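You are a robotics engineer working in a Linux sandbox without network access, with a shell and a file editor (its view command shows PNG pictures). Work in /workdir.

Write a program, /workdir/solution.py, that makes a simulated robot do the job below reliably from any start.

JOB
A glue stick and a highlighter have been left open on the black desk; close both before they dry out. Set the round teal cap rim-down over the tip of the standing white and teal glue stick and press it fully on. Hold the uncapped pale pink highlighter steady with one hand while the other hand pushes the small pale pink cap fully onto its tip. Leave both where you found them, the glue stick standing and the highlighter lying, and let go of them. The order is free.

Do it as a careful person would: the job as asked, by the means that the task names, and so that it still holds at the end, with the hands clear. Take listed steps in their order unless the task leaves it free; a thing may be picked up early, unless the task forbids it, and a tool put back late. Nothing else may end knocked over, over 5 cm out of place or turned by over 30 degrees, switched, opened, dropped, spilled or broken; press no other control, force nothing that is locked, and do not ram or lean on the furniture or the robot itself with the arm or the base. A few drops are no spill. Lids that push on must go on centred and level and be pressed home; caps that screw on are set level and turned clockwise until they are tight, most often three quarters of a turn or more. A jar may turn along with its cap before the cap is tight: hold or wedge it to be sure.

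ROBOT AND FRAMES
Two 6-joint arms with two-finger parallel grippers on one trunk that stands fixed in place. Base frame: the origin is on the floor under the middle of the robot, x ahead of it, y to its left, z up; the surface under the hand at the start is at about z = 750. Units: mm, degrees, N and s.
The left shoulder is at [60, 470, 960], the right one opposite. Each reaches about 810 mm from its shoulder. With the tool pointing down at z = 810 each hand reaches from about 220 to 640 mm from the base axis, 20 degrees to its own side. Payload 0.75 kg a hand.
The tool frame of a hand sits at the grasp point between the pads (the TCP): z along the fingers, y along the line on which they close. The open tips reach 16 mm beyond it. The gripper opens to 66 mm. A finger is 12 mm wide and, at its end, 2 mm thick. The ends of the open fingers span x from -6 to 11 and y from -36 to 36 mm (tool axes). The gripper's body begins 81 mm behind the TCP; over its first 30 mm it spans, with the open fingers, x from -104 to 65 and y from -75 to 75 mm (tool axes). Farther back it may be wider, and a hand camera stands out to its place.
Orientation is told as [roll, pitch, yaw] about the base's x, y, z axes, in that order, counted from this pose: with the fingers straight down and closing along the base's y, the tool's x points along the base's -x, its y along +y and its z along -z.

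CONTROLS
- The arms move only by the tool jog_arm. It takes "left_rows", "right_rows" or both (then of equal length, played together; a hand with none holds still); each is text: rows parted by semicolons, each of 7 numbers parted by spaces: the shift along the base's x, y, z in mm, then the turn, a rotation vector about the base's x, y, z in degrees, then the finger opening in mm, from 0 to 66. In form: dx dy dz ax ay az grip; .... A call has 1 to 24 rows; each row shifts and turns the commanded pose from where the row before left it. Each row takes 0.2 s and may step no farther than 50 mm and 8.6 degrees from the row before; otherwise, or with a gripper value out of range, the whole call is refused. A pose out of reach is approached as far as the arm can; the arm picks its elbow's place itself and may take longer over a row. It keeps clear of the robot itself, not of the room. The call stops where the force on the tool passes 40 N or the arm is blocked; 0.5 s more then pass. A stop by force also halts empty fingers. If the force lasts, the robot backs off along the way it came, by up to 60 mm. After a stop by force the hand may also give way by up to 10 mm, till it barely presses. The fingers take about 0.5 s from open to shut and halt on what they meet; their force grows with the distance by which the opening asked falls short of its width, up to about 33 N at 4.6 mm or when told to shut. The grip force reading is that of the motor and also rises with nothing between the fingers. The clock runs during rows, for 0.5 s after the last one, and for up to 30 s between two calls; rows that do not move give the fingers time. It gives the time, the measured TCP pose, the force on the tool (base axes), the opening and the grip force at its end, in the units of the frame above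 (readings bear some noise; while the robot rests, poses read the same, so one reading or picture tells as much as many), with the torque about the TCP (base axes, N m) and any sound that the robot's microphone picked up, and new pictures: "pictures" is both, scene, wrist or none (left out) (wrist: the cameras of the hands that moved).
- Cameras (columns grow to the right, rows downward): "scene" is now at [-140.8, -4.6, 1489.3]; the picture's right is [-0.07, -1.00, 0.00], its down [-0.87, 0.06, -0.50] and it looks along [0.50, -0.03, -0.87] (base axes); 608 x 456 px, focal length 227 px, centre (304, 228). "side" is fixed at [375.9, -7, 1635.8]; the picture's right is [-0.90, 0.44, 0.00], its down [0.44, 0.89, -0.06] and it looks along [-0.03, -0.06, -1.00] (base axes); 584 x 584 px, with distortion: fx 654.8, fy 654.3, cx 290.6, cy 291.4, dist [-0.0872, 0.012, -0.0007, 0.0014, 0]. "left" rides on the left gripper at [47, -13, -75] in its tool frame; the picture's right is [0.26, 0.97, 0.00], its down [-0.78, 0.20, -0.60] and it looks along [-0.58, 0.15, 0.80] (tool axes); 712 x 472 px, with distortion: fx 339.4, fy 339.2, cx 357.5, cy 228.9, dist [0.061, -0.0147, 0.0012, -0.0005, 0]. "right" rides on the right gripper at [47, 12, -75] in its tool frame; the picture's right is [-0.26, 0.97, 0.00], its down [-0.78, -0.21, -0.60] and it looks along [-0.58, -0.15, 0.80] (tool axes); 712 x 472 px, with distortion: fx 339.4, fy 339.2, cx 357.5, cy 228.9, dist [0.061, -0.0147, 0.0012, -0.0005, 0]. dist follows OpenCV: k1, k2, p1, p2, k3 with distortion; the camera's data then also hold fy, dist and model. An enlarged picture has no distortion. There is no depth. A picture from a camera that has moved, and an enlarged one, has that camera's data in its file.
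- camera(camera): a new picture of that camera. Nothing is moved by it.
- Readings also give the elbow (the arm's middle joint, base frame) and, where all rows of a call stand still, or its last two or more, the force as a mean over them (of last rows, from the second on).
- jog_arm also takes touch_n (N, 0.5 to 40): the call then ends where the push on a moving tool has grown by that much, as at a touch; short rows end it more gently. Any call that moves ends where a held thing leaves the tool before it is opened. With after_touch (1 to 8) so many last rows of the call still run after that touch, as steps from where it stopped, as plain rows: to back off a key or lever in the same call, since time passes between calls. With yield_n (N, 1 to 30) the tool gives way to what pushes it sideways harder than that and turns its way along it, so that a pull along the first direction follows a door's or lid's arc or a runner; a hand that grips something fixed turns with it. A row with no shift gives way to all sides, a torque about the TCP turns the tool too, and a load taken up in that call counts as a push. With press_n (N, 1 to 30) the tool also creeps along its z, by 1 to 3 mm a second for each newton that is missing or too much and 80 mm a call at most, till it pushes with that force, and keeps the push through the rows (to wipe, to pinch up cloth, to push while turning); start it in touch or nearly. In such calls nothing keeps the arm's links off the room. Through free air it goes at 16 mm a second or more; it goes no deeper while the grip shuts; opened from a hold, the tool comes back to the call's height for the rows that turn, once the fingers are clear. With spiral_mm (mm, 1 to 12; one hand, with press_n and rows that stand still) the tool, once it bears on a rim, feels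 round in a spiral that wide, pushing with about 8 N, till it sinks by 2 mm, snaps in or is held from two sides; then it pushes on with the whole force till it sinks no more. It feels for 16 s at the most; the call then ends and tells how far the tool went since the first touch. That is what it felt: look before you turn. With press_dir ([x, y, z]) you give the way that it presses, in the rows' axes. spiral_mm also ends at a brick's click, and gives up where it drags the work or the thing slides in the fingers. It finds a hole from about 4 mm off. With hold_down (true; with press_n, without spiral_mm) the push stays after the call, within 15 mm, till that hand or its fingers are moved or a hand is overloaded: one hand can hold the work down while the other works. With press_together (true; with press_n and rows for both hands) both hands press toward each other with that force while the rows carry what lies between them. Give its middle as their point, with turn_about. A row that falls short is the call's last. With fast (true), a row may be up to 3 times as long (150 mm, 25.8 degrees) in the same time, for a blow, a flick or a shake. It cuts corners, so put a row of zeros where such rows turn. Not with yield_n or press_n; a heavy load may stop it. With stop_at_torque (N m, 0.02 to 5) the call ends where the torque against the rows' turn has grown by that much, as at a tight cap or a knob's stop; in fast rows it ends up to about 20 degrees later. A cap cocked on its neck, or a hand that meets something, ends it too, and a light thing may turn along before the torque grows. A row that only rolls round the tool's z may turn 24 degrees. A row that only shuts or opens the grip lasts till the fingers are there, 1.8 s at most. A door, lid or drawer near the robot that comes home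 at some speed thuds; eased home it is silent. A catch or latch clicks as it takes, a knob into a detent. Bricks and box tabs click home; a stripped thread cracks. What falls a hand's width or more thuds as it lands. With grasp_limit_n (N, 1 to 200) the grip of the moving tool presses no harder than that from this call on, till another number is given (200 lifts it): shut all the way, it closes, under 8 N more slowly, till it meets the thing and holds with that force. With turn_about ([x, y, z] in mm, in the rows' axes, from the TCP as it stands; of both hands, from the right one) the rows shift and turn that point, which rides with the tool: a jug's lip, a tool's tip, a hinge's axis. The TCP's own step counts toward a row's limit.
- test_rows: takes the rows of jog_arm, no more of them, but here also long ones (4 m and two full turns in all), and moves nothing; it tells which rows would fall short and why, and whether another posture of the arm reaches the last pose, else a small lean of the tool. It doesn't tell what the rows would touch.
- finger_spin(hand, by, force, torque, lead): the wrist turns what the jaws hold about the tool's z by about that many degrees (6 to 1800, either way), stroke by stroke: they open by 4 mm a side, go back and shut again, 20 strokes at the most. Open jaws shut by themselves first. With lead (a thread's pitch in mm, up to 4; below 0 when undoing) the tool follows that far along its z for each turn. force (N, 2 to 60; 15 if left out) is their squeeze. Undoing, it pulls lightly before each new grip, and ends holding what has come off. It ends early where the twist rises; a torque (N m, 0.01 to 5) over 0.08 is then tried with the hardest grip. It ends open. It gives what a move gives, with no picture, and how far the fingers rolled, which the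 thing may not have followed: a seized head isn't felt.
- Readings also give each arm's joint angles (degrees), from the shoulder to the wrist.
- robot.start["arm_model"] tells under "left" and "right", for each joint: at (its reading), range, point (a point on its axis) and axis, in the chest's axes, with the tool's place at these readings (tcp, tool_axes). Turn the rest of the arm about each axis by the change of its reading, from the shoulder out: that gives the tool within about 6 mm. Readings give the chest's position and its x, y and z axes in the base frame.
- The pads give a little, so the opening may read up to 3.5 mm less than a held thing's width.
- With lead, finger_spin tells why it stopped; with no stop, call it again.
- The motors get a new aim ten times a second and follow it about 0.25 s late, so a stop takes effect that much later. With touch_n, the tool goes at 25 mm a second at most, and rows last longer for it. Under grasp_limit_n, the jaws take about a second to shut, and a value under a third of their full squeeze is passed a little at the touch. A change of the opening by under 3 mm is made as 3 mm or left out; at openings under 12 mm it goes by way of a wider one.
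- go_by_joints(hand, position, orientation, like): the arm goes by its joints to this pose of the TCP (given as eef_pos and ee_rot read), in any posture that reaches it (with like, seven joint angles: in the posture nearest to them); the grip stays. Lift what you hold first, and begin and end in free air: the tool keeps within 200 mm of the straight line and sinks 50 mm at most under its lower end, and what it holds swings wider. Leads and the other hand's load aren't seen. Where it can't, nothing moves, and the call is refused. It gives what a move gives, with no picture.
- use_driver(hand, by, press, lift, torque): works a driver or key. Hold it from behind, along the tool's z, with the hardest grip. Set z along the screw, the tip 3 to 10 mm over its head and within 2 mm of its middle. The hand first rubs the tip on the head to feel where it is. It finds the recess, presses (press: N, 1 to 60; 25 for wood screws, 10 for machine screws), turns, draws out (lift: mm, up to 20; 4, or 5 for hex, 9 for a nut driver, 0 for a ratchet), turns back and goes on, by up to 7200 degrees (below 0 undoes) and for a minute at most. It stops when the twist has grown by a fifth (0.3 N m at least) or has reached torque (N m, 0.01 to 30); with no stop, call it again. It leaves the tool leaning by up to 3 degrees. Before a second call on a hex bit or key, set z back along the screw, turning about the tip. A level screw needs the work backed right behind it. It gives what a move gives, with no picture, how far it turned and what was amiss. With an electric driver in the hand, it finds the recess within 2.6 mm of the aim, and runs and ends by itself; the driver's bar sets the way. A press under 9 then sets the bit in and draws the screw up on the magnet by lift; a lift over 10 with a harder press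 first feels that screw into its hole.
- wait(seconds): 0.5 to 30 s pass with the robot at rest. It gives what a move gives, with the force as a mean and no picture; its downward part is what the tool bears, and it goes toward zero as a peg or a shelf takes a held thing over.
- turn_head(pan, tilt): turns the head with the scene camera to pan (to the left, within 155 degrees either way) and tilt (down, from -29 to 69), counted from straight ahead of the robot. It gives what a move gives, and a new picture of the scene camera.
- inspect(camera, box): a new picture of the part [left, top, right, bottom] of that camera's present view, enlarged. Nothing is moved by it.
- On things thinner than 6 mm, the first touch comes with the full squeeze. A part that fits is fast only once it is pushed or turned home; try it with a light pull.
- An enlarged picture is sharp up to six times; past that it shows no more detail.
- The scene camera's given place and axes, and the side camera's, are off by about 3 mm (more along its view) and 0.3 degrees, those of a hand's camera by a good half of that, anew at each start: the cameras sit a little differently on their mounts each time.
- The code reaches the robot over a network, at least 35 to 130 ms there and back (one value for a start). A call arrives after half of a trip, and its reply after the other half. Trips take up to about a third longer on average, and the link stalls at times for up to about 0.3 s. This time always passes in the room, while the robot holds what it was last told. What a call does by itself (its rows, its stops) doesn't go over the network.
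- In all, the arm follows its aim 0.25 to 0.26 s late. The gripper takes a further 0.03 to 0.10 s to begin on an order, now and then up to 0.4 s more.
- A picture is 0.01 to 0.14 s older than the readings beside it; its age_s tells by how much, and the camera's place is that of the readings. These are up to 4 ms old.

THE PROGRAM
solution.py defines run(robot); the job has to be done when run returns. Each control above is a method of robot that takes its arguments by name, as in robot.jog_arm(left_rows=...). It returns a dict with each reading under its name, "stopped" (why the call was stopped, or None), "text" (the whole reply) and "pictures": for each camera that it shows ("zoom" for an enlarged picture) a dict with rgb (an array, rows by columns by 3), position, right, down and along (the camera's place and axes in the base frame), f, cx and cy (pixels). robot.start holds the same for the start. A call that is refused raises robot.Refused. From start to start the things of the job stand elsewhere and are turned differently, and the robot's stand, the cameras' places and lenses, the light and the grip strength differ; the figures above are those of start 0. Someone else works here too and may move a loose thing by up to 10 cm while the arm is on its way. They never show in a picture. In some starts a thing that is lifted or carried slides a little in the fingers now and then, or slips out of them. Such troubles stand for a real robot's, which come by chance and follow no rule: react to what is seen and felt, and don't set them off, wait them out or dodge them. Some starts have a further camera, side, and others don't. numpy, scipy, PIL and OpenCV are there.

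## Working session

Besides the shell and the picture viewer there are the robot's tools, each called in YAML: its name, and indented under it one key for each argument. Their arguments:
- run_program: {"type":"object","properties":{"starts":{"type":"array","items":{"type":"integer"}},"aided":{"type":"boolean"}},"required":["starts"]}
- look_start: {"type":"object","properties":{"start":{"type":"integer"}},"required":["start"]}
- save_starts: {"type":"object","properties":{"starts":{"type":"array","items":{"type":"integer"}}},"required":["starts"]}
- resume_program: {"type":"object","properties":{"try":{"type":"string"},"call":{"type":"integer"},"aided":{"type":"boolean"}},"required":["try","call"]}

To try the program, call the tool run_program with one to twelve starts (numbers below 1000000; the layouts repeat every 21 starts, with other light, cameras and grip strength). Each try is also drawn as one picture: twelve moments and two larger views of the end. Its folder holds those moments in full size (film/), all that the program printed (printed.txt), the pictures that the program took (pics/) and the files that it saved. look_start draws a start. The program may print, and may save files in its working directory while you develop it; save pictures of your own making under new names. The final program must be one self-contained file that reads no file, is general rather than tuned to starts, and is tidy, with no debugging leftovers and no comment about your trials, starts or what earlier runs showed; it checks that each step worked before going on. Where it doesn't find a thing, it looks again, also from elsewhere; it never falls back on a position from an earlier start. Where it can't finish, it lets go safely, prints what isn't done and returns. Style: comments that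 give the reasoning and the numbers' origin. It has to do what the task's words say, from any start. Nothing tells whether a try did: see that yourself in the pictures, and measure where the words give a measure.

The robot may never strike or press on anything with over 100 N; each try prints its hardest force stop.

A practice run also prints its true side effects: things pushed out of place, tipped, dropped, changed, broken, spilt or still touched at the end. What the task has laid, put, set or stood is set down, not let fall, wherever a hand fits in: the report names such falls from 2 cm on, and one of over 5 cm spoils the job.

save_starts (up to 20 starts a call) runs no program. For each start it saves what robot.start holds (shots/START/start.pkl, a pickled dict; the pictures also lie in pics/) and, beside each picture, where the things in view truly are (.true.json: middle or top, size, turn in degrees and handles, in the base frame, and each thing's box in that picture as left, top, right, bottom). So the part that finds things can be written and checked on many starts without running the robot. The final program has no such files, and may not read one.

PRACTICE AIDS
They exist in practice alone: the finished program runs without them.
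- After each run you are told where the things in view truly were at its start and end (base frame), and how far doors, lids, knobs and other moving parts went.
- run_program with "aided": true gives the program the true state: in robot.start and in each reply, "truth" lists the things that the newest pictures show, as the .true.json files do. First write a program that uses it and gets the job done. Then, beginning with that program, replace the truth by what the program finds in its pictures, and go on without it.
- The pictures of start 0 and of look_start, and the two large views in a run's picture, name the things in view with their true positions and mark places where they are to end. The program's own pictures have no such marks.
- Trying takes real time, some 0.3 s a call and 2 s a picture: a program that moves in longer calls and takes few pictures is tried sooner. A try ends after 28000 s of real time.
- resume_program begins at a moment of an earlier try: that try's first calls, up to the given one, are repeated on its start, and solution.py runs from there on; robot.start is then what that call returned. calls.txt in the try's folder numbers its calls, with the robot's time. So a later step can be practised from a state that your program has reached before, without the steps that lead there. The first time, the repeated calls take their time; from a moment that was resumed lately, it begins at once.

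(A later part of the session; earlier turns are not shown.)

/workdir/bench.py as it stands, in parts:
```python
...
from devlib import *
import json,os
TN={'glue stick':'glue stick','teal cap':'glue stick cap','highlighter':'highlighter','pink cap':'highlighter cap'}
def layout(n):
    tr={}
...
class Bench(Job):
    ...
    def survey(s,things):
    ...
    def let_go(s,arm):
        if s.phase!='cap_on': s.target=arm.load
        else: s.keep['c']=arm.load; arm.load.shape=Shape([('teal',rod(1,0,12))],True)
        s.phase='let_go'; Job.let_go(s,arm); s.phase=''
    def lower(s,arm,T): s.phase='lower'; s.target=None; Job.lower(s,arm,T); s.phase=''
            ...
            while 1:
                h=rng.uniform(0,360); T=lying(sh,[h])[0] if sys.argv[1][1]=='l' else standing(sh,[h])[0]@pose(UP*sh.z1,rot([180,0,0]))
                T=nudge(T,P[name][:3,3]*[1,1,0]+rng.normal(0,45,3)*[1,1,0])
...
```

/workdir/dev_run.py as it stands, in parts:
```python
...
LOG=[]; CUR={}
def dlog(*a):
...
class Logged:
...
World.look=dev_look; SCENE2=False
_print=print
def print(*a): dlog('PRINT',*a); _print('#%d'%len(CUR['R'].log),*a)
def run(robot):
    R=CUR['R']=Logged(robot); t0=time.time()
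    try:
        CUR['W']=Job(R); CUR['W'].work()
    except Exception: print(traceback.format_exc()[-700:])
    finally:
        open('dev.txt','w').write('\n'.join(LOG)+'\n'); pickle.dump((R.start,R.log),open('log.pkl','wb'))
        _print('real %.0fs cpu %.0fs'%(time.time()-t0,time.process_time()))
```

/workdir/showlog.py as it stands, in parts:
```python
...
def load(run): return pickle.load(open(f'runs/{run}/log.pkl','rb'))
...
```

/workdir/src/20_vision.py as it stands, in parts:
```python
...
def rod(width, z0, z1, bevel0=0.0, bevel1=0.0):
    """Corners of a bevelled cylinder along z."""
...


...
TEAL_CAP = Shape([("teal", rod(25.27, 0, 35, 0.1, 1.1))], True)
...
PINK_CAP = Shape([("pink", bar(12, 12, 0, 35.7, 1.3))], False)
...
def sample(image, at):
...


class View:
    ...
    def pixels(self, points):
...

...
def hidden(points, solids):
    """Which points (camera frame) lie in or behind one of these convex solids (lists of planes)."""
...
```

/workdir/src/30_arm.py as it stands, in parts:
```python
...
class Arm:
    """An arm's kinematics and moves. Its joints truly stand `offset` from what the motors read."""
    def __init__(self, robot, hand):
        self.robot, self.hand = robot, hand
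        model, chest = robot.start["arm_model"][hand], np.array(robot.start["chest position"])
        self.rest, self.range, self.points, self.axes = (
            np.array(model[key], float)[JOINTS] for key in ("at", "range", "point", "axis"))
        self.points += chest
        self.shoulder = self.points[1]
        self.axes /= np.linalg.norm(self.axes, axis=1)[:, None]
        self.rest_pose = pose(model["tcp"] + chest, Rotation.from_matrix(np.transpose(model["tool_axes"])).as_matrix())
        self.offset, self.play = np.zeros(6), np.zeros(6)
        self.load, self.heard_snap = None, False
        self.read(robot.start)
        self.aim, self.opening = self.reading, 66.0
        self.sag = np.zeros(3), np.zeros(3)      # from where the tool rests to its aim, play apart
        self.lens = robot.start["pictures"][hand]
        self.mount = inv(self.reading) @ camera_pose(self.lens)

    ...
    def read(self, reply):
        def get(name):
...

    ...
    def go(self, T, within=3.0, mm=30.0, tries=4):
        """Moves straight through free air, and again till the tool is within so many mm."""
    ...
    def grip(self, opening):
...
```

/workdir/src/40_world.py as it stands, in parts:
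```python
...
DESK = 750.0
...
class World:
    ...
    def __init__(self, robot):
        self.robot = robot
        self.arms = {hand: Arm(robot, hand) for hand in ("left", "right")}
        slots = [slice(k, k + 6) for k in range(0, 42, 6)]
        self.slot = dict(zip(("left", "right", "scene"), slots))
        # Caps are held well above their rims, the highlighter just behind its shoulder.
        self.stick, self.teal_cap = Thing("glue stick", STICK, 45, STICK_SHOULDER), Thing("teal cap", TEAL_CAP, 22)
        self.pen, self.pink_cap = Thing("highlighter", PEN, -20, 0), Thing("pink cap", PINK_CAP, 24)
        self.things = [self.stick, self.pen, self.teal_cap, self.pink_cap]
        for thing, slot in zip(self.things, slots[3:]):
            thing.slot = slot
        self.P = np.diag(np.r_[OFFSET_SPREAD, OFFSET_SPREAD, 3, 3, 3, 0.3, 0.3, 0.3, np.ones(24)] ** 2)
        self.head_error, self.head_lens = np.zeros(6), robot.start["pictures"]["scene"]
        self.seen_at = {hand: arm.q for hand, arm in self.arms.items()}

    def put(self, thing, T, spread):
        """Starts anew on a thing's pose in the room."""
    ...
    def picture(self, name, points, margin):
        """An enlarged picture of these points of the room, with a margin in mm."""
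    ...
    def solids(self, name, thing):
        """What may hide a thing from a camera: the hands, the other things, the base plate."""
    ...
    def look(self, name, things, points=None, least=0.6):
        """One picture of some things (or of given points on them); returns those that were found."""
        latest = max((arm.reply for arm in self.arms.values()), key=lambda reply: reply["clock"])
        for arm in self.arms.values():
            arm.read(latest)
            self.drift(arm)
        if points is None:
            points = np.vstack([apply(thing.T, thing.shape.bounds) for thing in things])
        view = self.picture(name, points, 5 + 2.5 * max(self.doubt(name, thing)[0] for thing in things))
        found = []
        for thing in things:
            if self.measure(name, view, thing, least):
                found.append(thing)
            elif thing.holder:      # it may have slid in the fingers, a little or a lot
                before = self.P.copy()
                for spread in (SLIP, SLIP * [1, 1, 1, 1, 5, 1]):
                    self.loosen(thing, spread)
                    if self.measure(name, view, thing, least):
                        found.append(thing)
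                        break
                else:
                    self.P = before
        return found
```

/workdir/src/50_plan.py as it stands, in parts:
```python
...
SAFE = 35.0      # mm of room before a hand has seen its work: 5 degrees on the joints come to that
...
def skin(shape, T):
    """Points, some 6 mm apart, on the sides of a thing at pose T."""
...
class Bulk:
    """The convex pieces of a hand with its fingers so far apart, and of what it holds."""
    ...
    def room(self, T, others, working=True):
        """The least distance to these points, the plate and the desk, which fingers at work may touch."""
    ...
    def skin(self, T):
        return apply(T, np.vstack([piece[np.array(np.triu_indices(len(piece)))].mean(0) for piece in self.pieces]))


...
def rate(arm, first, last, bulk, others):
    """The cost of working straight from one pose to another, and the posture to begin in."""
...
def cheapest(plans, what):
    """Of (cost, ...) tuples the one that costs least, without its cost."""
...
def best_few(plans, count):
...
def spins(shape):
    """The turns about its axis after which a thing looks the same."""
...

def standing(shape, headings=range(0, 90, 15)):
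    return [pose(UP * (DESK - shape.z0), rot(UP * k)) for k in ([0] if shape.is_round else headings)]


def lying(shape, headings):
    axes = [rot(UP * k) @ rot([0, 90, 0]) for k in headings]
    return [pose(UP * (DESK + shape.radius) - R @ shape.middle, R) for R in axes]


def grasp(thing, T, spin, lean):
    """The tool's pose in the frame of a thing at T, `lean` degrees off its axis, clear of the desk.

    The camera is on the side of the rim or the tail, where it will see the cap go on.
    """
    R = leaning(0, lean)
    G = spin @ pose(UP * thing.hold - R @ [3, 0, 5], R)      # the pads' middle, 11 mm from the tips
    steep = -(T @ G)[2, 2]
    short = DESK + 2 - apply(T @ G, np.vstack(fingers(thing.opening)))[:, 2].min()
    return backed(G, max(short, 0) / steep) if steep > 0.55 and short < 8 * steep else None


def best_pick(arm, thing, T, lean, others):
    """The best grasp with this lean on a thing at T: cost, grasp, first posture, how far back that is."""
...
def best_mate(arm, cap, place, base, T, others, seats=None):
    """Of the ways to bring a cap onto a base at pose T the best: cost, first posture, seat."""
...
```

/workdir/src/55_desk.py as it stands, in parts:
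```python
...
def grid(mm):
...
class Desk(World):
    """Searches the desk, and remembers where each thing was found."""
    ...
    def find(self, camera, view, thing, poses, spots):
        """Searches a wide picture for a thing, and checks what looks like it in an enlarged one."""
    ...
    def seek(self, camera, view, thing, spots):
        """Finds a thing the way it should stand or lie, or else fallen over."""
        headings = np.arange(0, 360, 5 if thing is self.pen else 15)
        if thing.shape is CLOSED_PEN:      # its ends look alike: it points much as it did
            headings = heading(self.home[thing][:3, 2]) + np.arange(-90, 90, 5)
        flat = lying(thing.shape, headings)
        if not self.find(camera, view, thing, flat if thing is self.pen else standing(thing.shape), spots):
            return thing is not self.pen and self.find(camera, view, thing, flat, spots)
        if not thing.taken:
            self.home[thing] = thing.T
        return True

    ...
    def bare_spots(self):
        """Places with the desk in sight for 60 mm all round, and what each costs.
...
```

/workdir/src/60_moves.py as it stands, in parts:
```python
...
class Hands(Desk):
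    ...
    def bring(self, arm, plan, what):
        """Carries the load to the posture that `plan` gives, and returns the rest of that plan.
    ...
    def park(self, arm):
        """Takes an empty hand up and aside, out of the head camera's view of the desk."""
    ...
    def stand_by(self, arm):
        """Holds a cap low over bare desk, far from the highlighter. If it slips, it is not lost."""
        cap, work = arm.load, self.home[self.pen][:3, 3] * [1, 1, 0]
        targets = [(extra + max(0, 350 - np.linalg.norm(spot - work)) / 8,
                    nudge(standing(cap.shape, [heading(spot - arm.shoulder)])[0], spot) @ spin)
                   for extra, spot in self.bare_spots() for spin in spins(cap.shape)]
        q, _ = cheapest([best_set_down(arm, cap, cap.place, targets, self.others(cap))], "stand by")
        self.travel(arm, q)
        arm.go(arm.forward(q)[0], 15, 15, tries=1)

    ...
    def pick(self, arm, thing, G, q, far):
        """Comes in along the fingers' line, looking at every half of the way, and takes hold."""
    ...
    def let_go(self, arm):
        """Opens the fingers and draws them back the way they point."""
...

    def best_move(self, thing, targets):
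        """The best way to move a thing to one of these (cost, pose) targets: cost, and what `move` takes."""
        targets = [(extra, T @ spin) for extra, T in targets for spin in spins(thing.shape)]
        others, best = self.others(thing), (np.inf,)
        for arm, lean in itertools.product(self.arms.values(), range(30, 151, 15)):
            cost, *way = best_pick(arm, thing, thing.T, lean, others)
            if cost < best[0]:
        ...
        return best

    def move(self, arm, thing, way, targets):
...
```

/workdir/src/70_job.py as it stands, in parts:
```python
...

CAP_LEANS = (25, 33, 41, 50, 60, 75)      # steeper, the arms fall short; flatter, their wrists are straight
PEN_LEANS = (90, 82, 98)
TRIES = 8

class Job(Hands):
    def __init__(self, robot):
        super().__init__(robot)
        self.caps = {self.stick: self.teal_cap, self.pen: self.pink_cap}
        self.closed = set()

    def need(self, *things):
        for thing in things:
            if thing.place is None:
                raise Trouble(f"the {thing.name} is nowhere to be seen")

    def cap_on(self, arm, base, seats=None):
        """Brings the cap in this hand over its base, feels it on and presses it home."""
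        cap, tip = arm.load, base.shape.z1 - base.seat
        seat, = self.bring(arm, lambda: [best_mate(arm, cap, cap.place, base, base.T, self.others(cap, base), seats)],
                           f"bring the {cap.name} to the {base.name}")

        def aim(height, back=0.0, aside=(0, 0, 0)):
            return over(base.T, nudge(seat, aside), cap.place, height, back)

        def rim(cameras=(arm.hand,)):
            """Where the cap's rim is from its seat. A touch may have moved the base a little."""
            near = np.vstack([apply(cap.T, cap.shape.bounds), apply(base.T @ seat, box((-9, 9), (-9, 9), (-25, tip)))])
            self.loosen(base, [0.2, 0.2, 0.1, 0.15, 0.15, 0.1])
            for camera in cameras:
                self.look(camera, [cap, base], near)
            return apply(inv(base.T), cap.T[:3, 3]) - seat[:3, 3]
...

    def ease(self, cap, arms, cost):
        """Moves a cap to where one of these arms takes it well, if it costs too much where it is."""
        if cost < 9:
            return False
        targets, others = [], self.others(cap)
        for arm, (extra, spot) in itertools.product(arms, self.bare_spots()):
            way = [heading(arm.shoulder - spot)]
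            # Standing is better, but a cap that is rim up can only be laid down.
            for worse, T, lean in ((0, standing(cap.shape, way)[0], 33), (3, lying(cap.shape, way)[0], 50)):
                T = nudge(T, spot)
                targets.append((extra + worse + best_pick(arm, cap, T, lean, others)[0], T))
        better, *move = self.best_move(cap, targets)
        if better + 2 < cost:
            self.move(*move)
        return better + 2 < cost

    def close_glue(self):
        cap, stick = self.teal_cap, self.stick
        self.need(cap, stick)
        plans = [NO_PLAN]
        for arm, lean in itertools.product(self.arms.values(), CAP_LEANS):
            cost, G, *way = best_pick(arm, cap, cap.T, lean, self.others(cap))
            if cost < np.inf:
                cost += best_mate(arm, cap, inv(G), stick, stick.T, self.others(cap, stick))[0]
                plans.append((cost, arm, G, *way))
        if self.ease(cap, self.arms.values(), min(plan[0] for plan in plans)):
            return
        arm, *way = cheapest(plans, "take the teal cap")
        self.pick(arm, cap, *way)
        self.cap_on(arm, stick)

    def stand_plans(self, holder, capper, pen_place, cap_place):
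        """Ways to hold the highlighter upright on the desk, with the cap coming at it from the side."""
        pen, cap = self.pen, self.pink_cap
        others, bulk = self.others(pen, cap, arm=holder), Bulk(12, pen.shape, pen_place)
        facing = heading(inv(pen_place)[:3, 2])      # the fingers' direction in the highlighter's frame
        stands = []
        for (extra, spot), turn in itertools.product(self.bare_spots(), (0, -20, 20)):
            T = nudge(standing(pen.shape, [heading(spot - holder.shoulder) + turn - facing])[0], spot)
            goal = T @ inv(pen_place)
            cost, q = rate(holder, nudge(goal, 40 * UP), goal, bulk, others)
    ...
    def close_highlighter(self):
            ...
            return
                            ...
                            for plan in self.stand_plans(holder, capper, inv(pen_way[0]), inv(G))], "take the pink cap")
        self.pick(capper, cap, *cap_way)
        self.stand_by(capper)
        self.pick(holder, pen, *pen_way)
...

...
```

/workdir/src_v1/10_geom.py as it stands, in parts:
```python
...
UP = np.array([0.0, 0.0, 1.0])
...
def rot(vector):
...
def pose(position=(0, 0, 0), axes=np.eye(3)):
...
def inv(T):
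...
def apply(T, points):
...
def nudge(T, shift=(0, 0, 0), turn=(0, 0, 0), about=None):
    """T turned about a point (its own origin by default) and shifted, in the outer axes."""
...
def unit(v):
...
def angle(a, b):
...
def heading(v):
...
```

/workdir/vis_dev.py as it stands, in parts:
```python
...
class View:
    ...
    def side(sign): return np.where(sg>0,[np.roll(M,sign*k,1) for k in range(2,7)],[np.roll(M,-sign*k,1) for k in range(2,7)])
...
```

```bash
cd /workdir; kill -- -$(cat /tmp/bash_jobs.1000/d3451c21aa5e/pid); cp -r src src_v2; python3 - <<'E'
import pickle
st=pickle.load(open('shots/0/start.pkl','rb')); print(st['arm_model']['left']['range'])
def sub(f,a,b):
    s=open(f).read(); assert s.count(a)==1,(f,a,s.count(a)); open(f,'w').write(s.replace(a,b))
sub('src/50_plan.py','''def standing(shape, headings=range(0, 90, 15)):
    return [pose(UP * (DESK - shape.z0), rot(UP * k)) for k in ([0] if shape.is_round else headings)]


def lying(shape, headings):
    axes = [rot(UP * k) @ rot([0, 90, 0]) for k in headings]
    return [pose(UP * (DESK + shape.radius) - R @ shape.middle, R) for R in axes]
''','''def resting(shape, tilt, toward, spot=(0, 0, 0)):
    """A thing on the desk with its middle over a spot, its axis tilted from upright toward a heading."""
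    R = rot(UP * toward) @ rot([0, tilt, 0])
    return pose(spot - R @ shape.middle * [1, 1, 0] + UP * (DESK - (shape.bounds @ R[2]).min()), R)
''')
sub('src/50_plan.py','''    The camera is on the side of the rim or the tail, where it will see the cap go on.
''','''    With a lean over 0 the camera is on the side of the rim or the tail, where it sees the cap go on.
''')
sub('src/50_plan.py','''        return apply(T, np.vstack([piece[np.array(np.triu_indices(len(piece)))].mean(0) for piece in self.pieces]))
''','''        """Points, some 20 mm apart, on the lines between each piece's corners."""
        points = np.vstack([np.linspace(piece[:, None], piece, 9).reshape(-1, 3) for piece in self.pieces])
        return apply(T, points[np.unique(points // 20, axis=0, return_index=True)[1]])
''')
sub('src/55_desk.py','''        flat = lying(thing.shape, headings)
        if not self.find(camera, view, thing, flat if thing is self.pen else standing(thing.shape), spots):
''','''        flat = [resting(thing.shape, 90, k) for k in headings]
        upright = [resting(thing.shape, 0, k) for k in ([0] if thing.shape.is_round else range(0, 90, 15))]
        if not self.find(camera, view, thing, flat if thing is self.pen else upright, spots):
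''')
sub('src/60_moves.py','''        targets = [(extra + max(0, 350 - np.linalg.norm(spot - work)) / 8,
                    nudge(standing(cap.shape, [heading(spot - arm.shoulder)])[0], spot) @ spin)
                   for extra, spot in self.bare_spots() for spin in spins(cap.shape)]
''','''        targets = [(extra + max(0, 350 - np.linalg.norm(spot - work)) / 8,
                    resting(cap.shape, tilt, heading(spot - arm.shoulder), spot) @ spin)
                   for extra, spot in self.bare_spots() for tilt in (0, 60, 90) for spin in spins(cap.shape)]
''')
sub('src/60_moves.py','''        for arm, lean in itertools.product(self.arms.values(), range(30, 151, 15)):
''','''        for arm, lean in itertools.product(self.arms.values(), np.outer([1, -1], range(30, 151, 15)).flat):
''')
sub('src/70_job.py','''CAP_LEANS = (25, 33, 41, 50, 60, 75)      # steeper, the arms fall short; flatter, their wrists are straight
PEN_LEANS = (90, 82, 98)
''','''# Degrees between the fingers and a thing's axis. Under 25 the arms fall short of a standing cap.
PEN_LEANS = (90, 82, 98)
CAP_LEANS = (25, 33, 41, 50, 60, 75) + PEN_LEANS
''')
sub('src/70_job.py','''        seat, = self.bring(arm, lambda: [best_mate(arm, cap, cap.place, base, base.T, self.others(cap, base), seats)],
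''','''        others = self.others(cap, base, arm=arm)
        seat, = self.bring(arm, lambda: [best_mate(arm, cap, cap.place, base, base.T, others, seats)],
''')
s=open('src/70_job.py').read()
a=s.index('    def ease('); b=s.index('        self.pick(capper, cap')
s=s[:a]+'''    def ease(self, cap, arms, cost):
        """Moves a cap to where one of these arms takes it well, if taking it costs too much where it is."""
        if cost < 9:
            return False
        targets, others = [], self.others(cap)
        for arm, (extra, spot) in itertools.product(arms, self.bare_spots()):
            away = heading(spot - arm.shoulder)
            for worse, tilt, turn, lean in ((0, 0, 0, 33), (4, 90, 0, 90), (4, 90, -45, 90), (4, 90, 45, 90)):
                T = resting(cap.shape, tilt, away + turn, spot)
                targets.append((extra + worse + best_pick(arm, cap, T, lean, others)[0], T))
        if cap.T[2, 2] < -0.5:      # no wrist turns a cap over in one go: lay it down, past its tipping point
            targets = [(extra, resting(cap.shape, 120, k, spot))
                       for extra, spot in self.bare_spots() for k in range(0, 360, 45)]
        better, *move = self.best_move(cap, best_few(targets, 40))
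        if better + 2 < cost:
            self.move(*move)
        return better + 2 < cost

    def take(self, cap, arms, onward):
        """Picks a cap up with the grasp that is best with its cost `onward`, or first makes that easier."""
        picks = [(*best_pick(arm, cap, cap.T, lean, self.others(cap)), arm) for arm in arms for lean in CAP_LEANS]
        plans = [(cost + onward(arm, inv(G)), cost, arm, G, *way) for cost, G, *way, arm in best_few(picks, 12)]
        if self.ease(cap, arms, min([plan[1] for plan in best_few(plans, 1)] + [np.inf])):
            return False
        _, arm, *way = cheapest(plans, f"take the {cap.name}")
        self.pick(arm, cap, *way)
        return True

    def close_glue(self):
        cap, stick = self.teal_cap, self.stick
        self.need(cap, stick)
        others = self.others(cap, stick)
        if self.take(cap, self.arms.values(), lambda arm, place: best_mate(arm, cap, place, stick, stick.T, others)[0]):
            self.cap_on(cap.holder, stick)

    def stand_plans(self, holder, capper, pen_place, cap_place):
        """Ways to hold the highlighter upright on the desk, with the cap coming at it from the side."""
        pen, cap = self.pen, self.pink_cap
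        others, bulk = self.others(pen, cap, arm=holder), Bulk(12, pen.shape, pen_place)
        facing = heading(inv(pen_place)[:3, 2])      # the fingers' direction in the highlighter's frame
        stands = []
        for (extra, spot), turn in itertools.product(self.bare_spots(), (0, -20, 20)):
            T = resting(pen.shape, 0, heading(spot - holder.shoulder) + turn - facing, spot)
            goal = T @ inv(pen_place)
            cost, q = rate(holder, nudge(goal, 40 * UP), goal, bulk, others)
            # At the stand the hand is not guided by sight, so it wants the full room.
            stands.append((cost + extra + (max(0, SAFE + 15 - bulk.room(goal, others)) / 10) ** 2, q, T))
        across = [spin for spin in spins(cap.shape)
                  if abs(np.cos(np.radians(heading((spin @ inv(cap_place))[:3, 2]) - facing))) < 0.7]
        others, hand = self.others(pen, cap), Bulk(12).skin(inv(pen_place))
        return [(cost + best_mate(capper, cap, cap_place, pen, T, np.vstack([others, apply(T, hand)]), across)[0],
                 q, T, across) for cost, q, T in best_few(stands, 25)]

    def close_highlighter(self):
        cap, pen = self.pink_cap, self.pen
        self.need(cap, pen)
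        # The highlighter, taken from above, is the harder to reach: that settles which hand does what.
        holder, *pen_way = cheapest([(cost, arm, *way) for arm in self.arms.values() for lean in PEN_LEANS
                                     for cost, *way in [best_pick(arm, pen, pen.T, lean, self.others(pen, cap))]],
                                    "take the highlighter")
        capper, = set(self.arms.values()) - {holder}
        if not self.take(cap, [capper], lambda arm, place: min(
                (plan[0] for plan in self.stand_plans(holder, arm, inv(pen_way[0]), place)), default=np.inf)):
            return
'''+s[b:].replace('        self.pick(capper, cap, *cap_way)\n','')
open('src/70_job.py','w').write(s)
sub('bench.py',"T=lying(sh,[h])[0] if sys.argv[1][1]=='l' else standing(sh,[h])[0]@pose(UP*sh.z1,rot([180,0,0]))","T=resting(sh,90 if sys.argv[1][1]=='l' else 180,h)")
sub('bench.py',"s.phase='let_go'; Job.let_go(s,arm); s.phase=''","""t=arm.load; s.phase='let_go'; Job.let_go(s,arm); s.phase=''
        if 100<angle(t.T[:3,2],UP)<140: t.place=resting(t.shape,90,heading(t.T[:3,2]),apply(t.T,t.shape.middle)*[1,1,0]); s.steps.append('tip')""")
sub('bench.py',"import json,os","import json,os\nTRIES=3\nimport devlib; devlib.TRIES=4")
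E
grep -n "standing(\|lying(" src/*.py; ./build.sh dev_run.py; export OMP_NUM_THREADS=1 OPENBLAS_NUM_THREADS=1; (timeout 500 python3 bench.py tl 0 2 4 6 8 10 12 14 16 18 20 > b1.txt 2>&1 &  timeout 500 python3 bench.py pl 1 3 5 7 9 11 13 15 17 19 > b2.txt 2>&1; wait); cat b1.txt b2.txt | sed -E 's/ wait\[[^]]*\]//; s/(teal|pink) [0-9]+ let_go//g' | cut -c1-260
```

```text
[[-175.0, 175.0], [-104.0, 70.0], [0.0, 0.0], [2.0, 178.0], [-175.0, 175.0], [-105.0, 126.0], [-175.0, 175.0]]
1405 solution.py
0 [502  -1] h308 | l:pink@41 r:high@98 on[435 -50] e79 | high 16 pick  | top 195 100s ['Beginning anew: there is no safe way to take the teal cap.', 'Not done: the glue stick is not closed.']
2 [541  13] h246 | r:teal@75 on[569 -66] e108 l:pink@41 r:high@98 on[470 -50] e73 |  glue 11 pick high 17 pick  | top 195 29s 
4 [523  97] h140 | l:teal@82 on[418 17] e125 r:pink@30 l:pink@33 r:high@98 on[470 -15] e71 |  high 15 pick  | top 175 14s 
6 [414 111] h145 | l:teal@82 on[326 -19] e126 r:pink@30 l:pink@25 r:high@98 on[400 -15] e63 | glue 19 lower  high 16 pick  | top 215 13s 
8 [550  51] h341 | r:pink@30 l:pink@33 r:high@98 on[400 -50] e73 |  glue 18 lower high 13 pick | top 195 124s ['Beginning anew: there is no safe way to take the teal cap.', 'Not done: the glue stick is not closed.']
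10 [471  55] h353 | l:teal@90 on[393 36] e125 l:pink@33 r:high@98 on[470 20] e79 | glue 20 pick  high 19 pick  | top 215 6s 
12 [517  64] h221 | l:teal@90 on[392 68] e132 l:pink@25 r:high@98 on[400 -15] e71 | glue 23 pick   high 17 travel | top 215 7s 
14 [439 -44] h319 | r:teal@75 on[388 -28] e130 r:pink@45 l:pink@33 r:high@98 on[400 -85] e62 | glue 17 let_go  high 15 pick  | top 195 12s 
16 [497  81] h52 | l:teal@82 on[379 43] e130 l:pink@25 r:high@98 on[400 -15] e71 |  glue 14 pick high 21 pick  | top 195 6s 
18 [502 -18] h21 | l:pink@33 r:high@98 on[435 -15] e77 | glue 18 travel high 18 pick  | top 195 91s ['Beginning anew: there is no safe way to take the teal cap.', 'Not done: the glue stick is not closed.']
20 [533  88] h292 | l:pink@41 r:high@98 on[470 20] e90 | high 15 pick  | top 235 91s ['Beginning anew: there is no safe way to take the teal cap.', 'Not done: the glue stick is not closed.']
1 [ 360 -114] h308 | l:teal@25 on[454 -28] e64 r:pink@75 l:pink@98 r:high@98 on[435 55] e128 | glue 8 let_go   | top 216 12s 
3 [ 399 -171] h246 | r:teal@25 on[464 -106] e94 r:pink@75 l:pink@98 r:high@98 on[435 -50] e109 | glue 12 lower   | top 176 12s 
5 [383 -15] h140 | l:teal@25 on[469 10] e72 l:pink@75 r:high@98 on[400 -15] e118 |   high 3 travel | top 215 8s 
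7 [274  -4] h145 | l:teal@25 on[398 -2] e84 l:pink@105 l:pink@82 r:high@98 on[365 -50] e113 |   | top 215 11s 
9 [407 -61] h341 | l:teal@41 on[531 -23] e71 r:pink@90 l:pink@98 r:high@98 on[470 20] e117 |   | top 236 13s 
11 [ 344 -120] h320 | l:teal@33 on[462 -44] e71 r:pink@75 l:pink@98 r:high@98 on[435 20] e122 |  glue 17 let_go  | top 176 12s 
13 [440 -54] h302 | l:teal@41 on[543 -8] e72 r:pink@75 l:pink@98 r:high@98 on[470 -50] e104 |  glue 22 lower  high 17 pick | top 176 12s 
15 [456 -82] h148 | r:teal@50 on[450 108] e74 r:pink@75 l:pink@82 r:high@98 on[435 55] e129 |  glue 7 pick  | top 195 38s 
17 [442 -99] h131 | l:teal@25 on[359 14] e94 |  | top 166 17s ['Beginning anew: there is no safe way to take the pink cap.', 'Not done: the highlighter is not closed.']
19 [440 -58] h358 | l:teal@41 on[444 58] e66 r:pink@90 l:pink@98 r:high@98 on[435 -50] e108 | glue 14 pick   high 19 travel | top 236 13s 
```

```bash
cd /workdir; cat > t25.py <<'E'
import bench; from bench import *
for n,name,xy,h in [(0,'teal cap',(502,-1),308),(8,'teal cap',(550,51),341),(18,'teal cap',(502,-18),21),(20,'teal cap',(533,88),292),(17,'pink cap',(442,-99),131)]:
    P=layout(n); P[name+' home']=P[name]; sh=TEAL_CAP if name[0]=='t' else PINK_CAP
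    T=resting(sh,90,h); P[name]=nudge(T,np.r_[xy-T[:2,3],0]); W=Bench(n,P); W.survey(W.things)
    for a in W.arms.values(): W.park(a)
    cap=W.teal_cap if name[0]=='t' else W.pink_cap; print(n,name,'stick',W.stick.T[:2,3])
    for a in W.arms.values():
        print(' ',a.hand,[(int(l),round(c,1)) for l in np.outer([1,-1],range(30,151,15)).flat for c in [best_pick(a,cap,cap.T,l,W.others(cap))[0]] if c<np.inf])
    tg=[]
    for a in W.arms.values():
        for extra,spot in W.bare_spots():
            for worse,tilt,turn,lean in ((0,0,0,33),(4,90,0,90),(4,90,-45,90),(4,90,45,90)):
                T=resting(cap.shape,tilt,heading(spot-a.shoulder)+turn,spot); tg.append((extra+worse+best_pick(a,cap,T,lean,W.others(cap))[0],tilt))
    print('  targets',[(round(c,1),t) for c,t in best_few(tg,1000)][::8])
E
OMP_NUM_THREADS=1 python3 t25.py
```

```text
0 teal cap stick [494. -74.]
  left [(120, np.float64(5.3)), (135, np.float64(8.2))]
  right []
  targets [(np.float64(0.6), 0), (np.float64(1.3), 0), (np.float64(2.2), 0), (np.float64(2.8), 0), (np.float64(3.5), 0), (np.float64(4.5), 90), (np.float64(5.2), 90), (np.float64(5.6), 90), (np.float64(5.9), 90), (np.float64(6.6), 90), (np.float64(7.2), 90), (np.float64(7.8), 90), (np.float64(8.8), 90), (np.float64(9.3), 90), (np.float64(10.2), 90), (np.float64(10.9), 0), (np.float64(11.8), 90), (np.float64(13.2), 90), (np.float64(14.1), 90), (np.float64(14.5), 90), (np.float64(16.0), 90), (np.float64(21.1), 90)]
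8 teal cap stick [436. -18.]
  left [(120, np.float64(3.3)), (135, np.float64(5.3)), (-120, np.float64(4.4))]
  right []
  targets [(np.float64(0.5), 0), (np.float64(1.3), 0), (np.float64(2.3), 0), (np.float64(3.1), 0), (np.float64(3.6), 0), (np.float64(4.9), 90), (np.float64(5.4), 90), (np.float64(5.7), 90), (np.float64(6.0), 0), (np.float64(6.2), 90), (np.float64(6.5), 90), (np.float64(7.2), 90), (np.float64(8.3), 0), (np.float64(9.2), 0), (np.float64(9.6), 0), (np.float64(10.2), 0), (np.float64(11.9), 90), (np.float64(12.7), 90), (np.float64(13.9), 90), (np.float64(14.3), 90), (np.float64(15.5), 90), (np.float64(19.8), 90)]
18 teal cap stick [375.  18.]
  left []
  right [(105, np.float64(5.9)), (120, np.float64(1.7)), (135, np.float64(7.4)), (-105, np.float64(5.8)), (-120, np.float64(4.3))]
  targets [(np.float64(0.7), 0), (np.float64(1.2), 0), (np.float64(1.9), 0), (np.float64(2.7), 0), (np.float64(3.1), 0), (np.float64(4.0), 0), (np.float64(4.8), 90), (np.float64(5.1), 0), (np.float64(5.4), 90), (np.float64(5.8), 0), (np.float64(6.1), 90), (np.float64(6.4), 90), (np.float64(6.6), 90), (np.float64(6.9), 0), (np.float64(7.3), 90), (np.float64(8.0), 90), (np.float64(8.9), 90), (np.float64(9.2), 90), (np.float64(9.9), 90), (np.float64(10.8), 90), (np.float64(11.9), 90), (np.float64(13.6), 0), (np.float64(14.6), 0), (np.float64(15.8), 90), (np.float64(18.6), 0)]
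20 teal cap stick [439.  67.]
  left [(105, np.float64(14.0)), (120, np.float64(8.5)), (135, np.float64(9.9)), (-105, np.float64(13.4)), (-120, np.float64(9.4))]
  right []
  targets [(np.float64(0.9), 0), (np.float64(1.9), 0), (np.float64(2.2), 0), (np.float64(2.9), 0), (np.float64(3.5), 0), (np.float64(4.3), 0), (np.float64(4.9), 90), (np.float64(5.2), 90), (np.float64(5.6), 90), (np.float64(6.2), 90), (np.float64(6.4), 90), (np.float64(6.7), 0), (np.float64(7.2), 90), (np.float64(8.0), 90), (np.float64(9.1), 90), (np.float64(9.4), 90), (np.float64(9.9), 0), (np.float64(10.5), 0), (np.float64(11.3), 0), (np.float64(12.2), 0), (np.float64(13.5), 0), (np.float64(14.2), 90), (np.float64(14.7), 90), (np.float64(15.6), 0), (np.float64(17.9), 90)]
17 pink cap stick [358.  13.]
  left []
  right [(90, np.float64(1.0)), (105, np.float64(1.0)), (-75, np.float64(4.8)), (-90, np.float64(0.9)), (-105, np.float64(0.8))]
  targets [(np.float64(1.1), 0), (np.float64(2.7), 0), (np.float64(3.5), 0), (np.float64(4.7), 0), (np.float64(5.5), 90), (np.float64(5.8), 0), (np.float64(6.4), 0), (np.float64(6.7), 90), (np.float64(7.6), 0), (np.float64(8.3), 0), (np.float64(8.6), 90), (np.float64(9.4), 0), (np.float64(10.5), 90), (np.float64(11.9), 0), (np.float64(13.4), 0), (np.float64(14.0), 0), (np.float64(15.3), 90), (np.float64(17.1), 90), (np.float64(29.1), 90)]
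```

```bash
cd /workdir; python3 - <<'E'
def sub(f,a,b):
    s=open(f).read(); assert s.count(a)==1,(f,a,s.count(a)); open(f,'w').write(s.replace(a,b))
sub('src/70_job.py','''            away = heading(spot - arm.shoulder)
            for worse, tilt, turn, lean in ((0, 0, 0, 33), (4, 90, 0, 90), (4, 90, -45, 90), (4, 90, 45, 90)):
                T = resting(cap.shape, tilt, away + turn, spot)
                targets.append((extra + worse + best_pick(arm, cap, T, lean, others)[0], T))
''','''            for tilt, turn in [(0, 0)] + [(90, turn) for turn in range(-90, 91, 45)]:
                T = resting(cap.shape, tilt, heading(spot - arm.shoulder) + turn, spot)
                pick = min(best_pick(arm, cap, T, lean, others)[0] for lean in (PEN_LEANS if tilt else [33]))
                targets.append((extra + pick + 4 * bool(tilt), T))      # a cap taken lying goes on less easily
''')
sub('src/70_job.py','best_few(targets, 40))','targets)')
sub('src/60_moves.py','''        targets = [(extra, T @ spin) for extra, T in targets for spin in spins(thing.shape)]
''','''        targets = [(extra, T @ spin) for extra, T in targets if extra < np.inf for spin in spins(thing.shape)]
''')
E
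export OMP_NUM_THREADS=1 OPENBLAS_NUM_THREADS=1; ( (timeout 280 python3 bench.py tl 0 2 4 6 8 10 12 14 16 18 20; echo ==; timeout 280 python3 bench.py tu 0 2 4 ) > b1.txt 2>&1 &  (timeout 280 python3 bench.py pl 1 3 5 7 9 11 13 15 17 19; echo ==; timeout 280 python3 bench.py pu 1 3 5 7 9 11) > b2.txt 2>&1; wait); cat b1.txt b2.txt | sed -E 's/ wait\[[^]]*\]//; s/(teal|pink) [0-9]+ let_go//g' | cut -c1-260
```

```text
0 [502  -1] h308 | l:teal@120 l:teal@90 on[494 -74] e94 l:pink@41 r:high@98 on[435 -50] e79 | glue 16 pick  high 16 pick  | top 195 54s 
2 [541  13] h246 | r:teal@75 on[569 -66] e108 l:pink@41 r:high@98 on[470 -50] e73 |  glue 11 pick high 17 pick  | top 195 47s 
4 [523  97] h140 | l:teal@82 on[418 17] e125 r:pink@30 l:pink@33 r:high@98 on[470 -15] e71 |  high 15 pick  | top 175 17s 
6 [414 111] h145 | l:teal@82 on[326 -19] e126 r:pink@30 l:pink@25 r:high@98 on[400 -15] e63 | glue 19 lower  high 16 pick  | top 215 16s 
8 [550  51] h341 | l:teal@120 l:teal@90 on[436 -18] e114 r:pink@30 l:pink@33 r:high@98 on[400 -50] e73 | glue 18 lower  high 13 pick  | top 195 65s 
10 [471  55] h353 | l:teal@90 on[393 36] e125 l:pink@33 r:high@98 on[470 20] e79 | glue 20 pick  high 19 pick  | top 215 6s 
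12 [517  64] h221 | l:teal@90 on[392 68] e132 l:pink@25 r:high@98 on[400 -15] e71 | glue 23 pick   high 17 travel | top 215 7s 
14 [439 -44] h319 | r:teal@75 on[388 -28] e130 r:pink@45 l:pink@33 r:high@98 on[400 -85] e62 | glue 17 let_go  high 15 pick  | top 195 15s 
16 [497  81] h52 | l:teal@82 on[379 43] e130 l:pink@25 r:high@98 on[400 -15] e71 |  glue 14 pick high 21 pick  | top 195 5s 
==
0 [513 -15] h308 | l:teal@150 tip l:teal@120 l:teal@90 on[494 -74] e94 l:pink@41 r:high@98 on[435 -50] e79 |  high 16 pick  | top 195 106s 
2 [534  -4] h246 | l:teal@150 tip r:teal@82 on[569 -66] e108 l:pink@41 r:high@98 on[470 -50] e73 |  high 17 pick  | top 195 67s 
1 [ 360 -114] h308 | l:teal@25 on[454 -28] e64 r:pink@75 l:pink@82 r:high@98 on[400 -50] e112 | glue 24 lower  high 20 pick  | top 175 17s 
3 [ 399 -171] h246 | r:teal@25 on[464 -106] e94 r:pink@90 l:pink@98 r:high@98 on[435 -50] e109 | glue 20 pick   | top 176 14s 
5 [383 -15] h140 | l:teal@25 on[469 10] e72 l:pink@75 r:high@98 on[400 -15] e118 |   high 3 travel | top 215 7s 
7 [274  -4] h145 | l:teal@25 on[398 -2] e84 l:pink@105 l:pink@90 r:high@98 on[470 20] e108 | glue 9 cap_on   | top 255 13s 
9 [407 -61] h341 | l:teal@41 on[531 -23] e71 r:pink@105 l:pink@82 r:high@98 on[470 20] e119 |  high 24 lower  | top 175 16s 
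11 [ 344 -120] h320 | l:teal@33 on[462 -44] e71 r:pink@75 l:pink@82 r:high@98 on[400 -50] e112 |   | top 175 17s 
13 [440 -54] h302 | l:teal@41 on[543 -8] e72 r:pink@75 l:pink@98 r:high@98 on[470 -50] e104 |  glue 23 travel  high 17 pick | top 176 14s 
15 [456 -82] h148 | r:teal@50 on[450 108] e74 r:pink@75 l:pink@98 r:high@98 on[435 -15] e116 | high 21 lower  glue 7 pick  | top 236 60s 
17 [442 -99] h131 | l:teal@25 on[359 14] e94 r:pink@105 l:pink@98 r:high@98 on[540 90] e117 |  glue 19 lower  | top 279 18s 
19 [440 -58] h358 | l:teal@41 on[444 58] e66 r:pink@105 l:pink@98 r:high@98 on[435 -50] e108 | glue 14 pick   high 19 travel | top 236 14s 
==
1 [ 371 -128] h308 | l:teal@25 on[454 -28] e64 r:pink@150 tip r:pink@90 l:pink@98 r:high@98 on[435 55] e128 | glue 24 lower  high 18 travel  | top 216 27s 
3 [ 392 -187] h246 | r:teal@25 on[464 -106] e94 r:pink@150 tip r:pink@105 l:pink@98 r:high@98 on[435 -50] e109 | glue 20 pick  high 23 pick  | top 176 23s 
5 [369  -4] h140 | l:teal@25 on[469 10] e72 l:pink@150 tip l:pink@98 r:high@98 on[435 -50] e108 |   high 9 pick | top 236 14s 
7 [259   6] h145 | l:teal@25 on[398 -2] e84 l:pink@150 tip l:pink@105 l:pink@90 r:high@98 on[470 20] e108 | glue 9 cap_on   | top 255 21s 
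9 [423 -67] h341 | l:teal@41 on[531 -23] e71 r:pink@150 tip r:pink@105 l:pink@82 r:high@98 on[470 20] e119 |  high 24 lower  | top 175 28s 
11 [ 357 -132] h320 | l:teal@33 on[462 -44] e71 r:pink@150 tip r:pink@90 l:pink@98 r:high@98 on[435 20] e122 |  high 17 lower  | top 176 27s 
```

```bash
cd /workdir; python3 - <<'E'
def sub(f,a,b):
    s=open(f).read(); assert s.count(a)==1,(f,a,s.count(a)); open(f,'w').write(s.replace(a,b))
open('src/20_vision.py','a').write('''

def unevenness(view, shape, C, z):
    """By what share the middle of a cap's end face at z differs in brightness from its border."""
    ring = rod(2 * shape.radius, z, z)
    middle, border = (np.median(sample(view.rgb.sum(2), view.pixels(apply(C, ring * [k, k, 1])))) for k in (0.3, 0.86))
    return abs(middle - border) / max(middle, border, 1)
''')
sub('src/40_world.py','''        view = self.picture(name, points, 5 + 2.5''','''        self.view = view = self.picture(name, points, 5 + 2.5''')
sub('src/40_world.py','''        self.seen_at = {hand: arm.q for hand, arm in self.arms.items()}
''','''        self.seen_at = {hand: arm.q for hand, arm in self.arms.items()}
        self.caps, self.view = {self.stick: self.teal_cap, self.pen: self.pink_cap}, None
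''')
sub('src/70_job.py','''        self.caps = {self.stick: self.teal_cap, self.pen: self.pink_cap}
''','')
sub('src/55_desk.py','''                if thing.place is None:
                    self.seek(camera, view, thing, grid(3))
''','''                if thing.place is None:
                    self.seek(camera, view, thing, grid(3))
        for cap in self.caps.values():
            if cap in things and cap.place is not None and (cap.taken or cap.T[2, 2] < 0.5):
                self.tell_ends(cap)

    def tell_ends(self, cap):
        """A fallen cap's outline is the same either way round, but its open end shows a hole."""
        facing = {name: unit(self.camera(name)[:3, 3] - cap.T[:3, 3]) @ cap.T[:3, 2] for name in self.slot}
        for camera in sorted(facing, key=lambda name: -abs(facing[name])):
            if abs(facing[camera]) > 0.25 and all(self.look(camera, [cap]) for _ in range(2)):
                shape, C = cap.shape, inv(self.camera(camera)) @ cap.T
                z = shape.z1 if facing[camera] > 0 else shape.z0
                if not hidden(apply(C, [UP * z]), self.solids(camera, cap)).any():
                    if (unevenness(self.view, shape, C, z) > 0.15) == (z == shape.z1):
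                        cap.place = cap.T @ pose(2 * shape.middle, rot([180, 0, 0]))
                    return
''')
s=open('dev_run.py').read()
s=s.replace('_print=print','''DROPS=2
_un=unevenness
def unevenness(view,shape,C,z):
    v=_un(view,shape,C,z); dlog('   END z',z,'uneven %.2f'%v); CUR['R'].log[-1][1]['end']=(shape.is_round,C,z,v); return v
_te=Desk.tell_ends
def dev_te(self,cap):
    dlog('> tell_ends',cap.name)
    if DROPS:
        for cam in self.slot:
            if all(self.look(cam,[cap]) for _ in range(2)):
                C=inv(self.camera(cam))@cap.T; f=unit(inv(C)[:3,3]-cap.shape.middle)[2]; dlog('   facing',cam,'%.2f'%f); unevenness(self.view,cap.shape,C,cap.shape.z1 if f>0 else 0)
    _te(self,cap); dlog('   axis',cap.T[:3,2])
Desk.tell_ends=dev_te
_swing=Arm.swing_to
def dev_swing(s,goal):
    W=CUR['W']; n=CUR.setdefault('dropped',{}); rng=CUR.setdefault('rng',np.random.default_rng(int(abs(s.rest.sum())*10)))
    if s.load in W.caps.values() and n.get(s.load,0)<DROPS:
        n[s.load]=n.get(s.load,0)+1
        s.go(nudge(s.T,UP*(DESK+rng.uniform(50,90)-s.load.T[2,3]),rot(UP*rng.uniform(0,360))@[rng.uniform(10,35),0,0]),15,tries=1)
        dlog('DROP',s.load.name,s.load.T[:3,3]); s.grip(s.gap+10); s.grip(0)
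    _swing(s,goal)
Arm.swing_to=dev_swing
_print=print''')
s=s.replace("R=CUR['R']=Logged(robot)","CUR.clear(); LOG.clear(); R=CUR['R']=Logged(robot)")
open('dev_run.py','w').write(s)
E
./build.sh dev_run.py
```

```text
1449 solution.py
```

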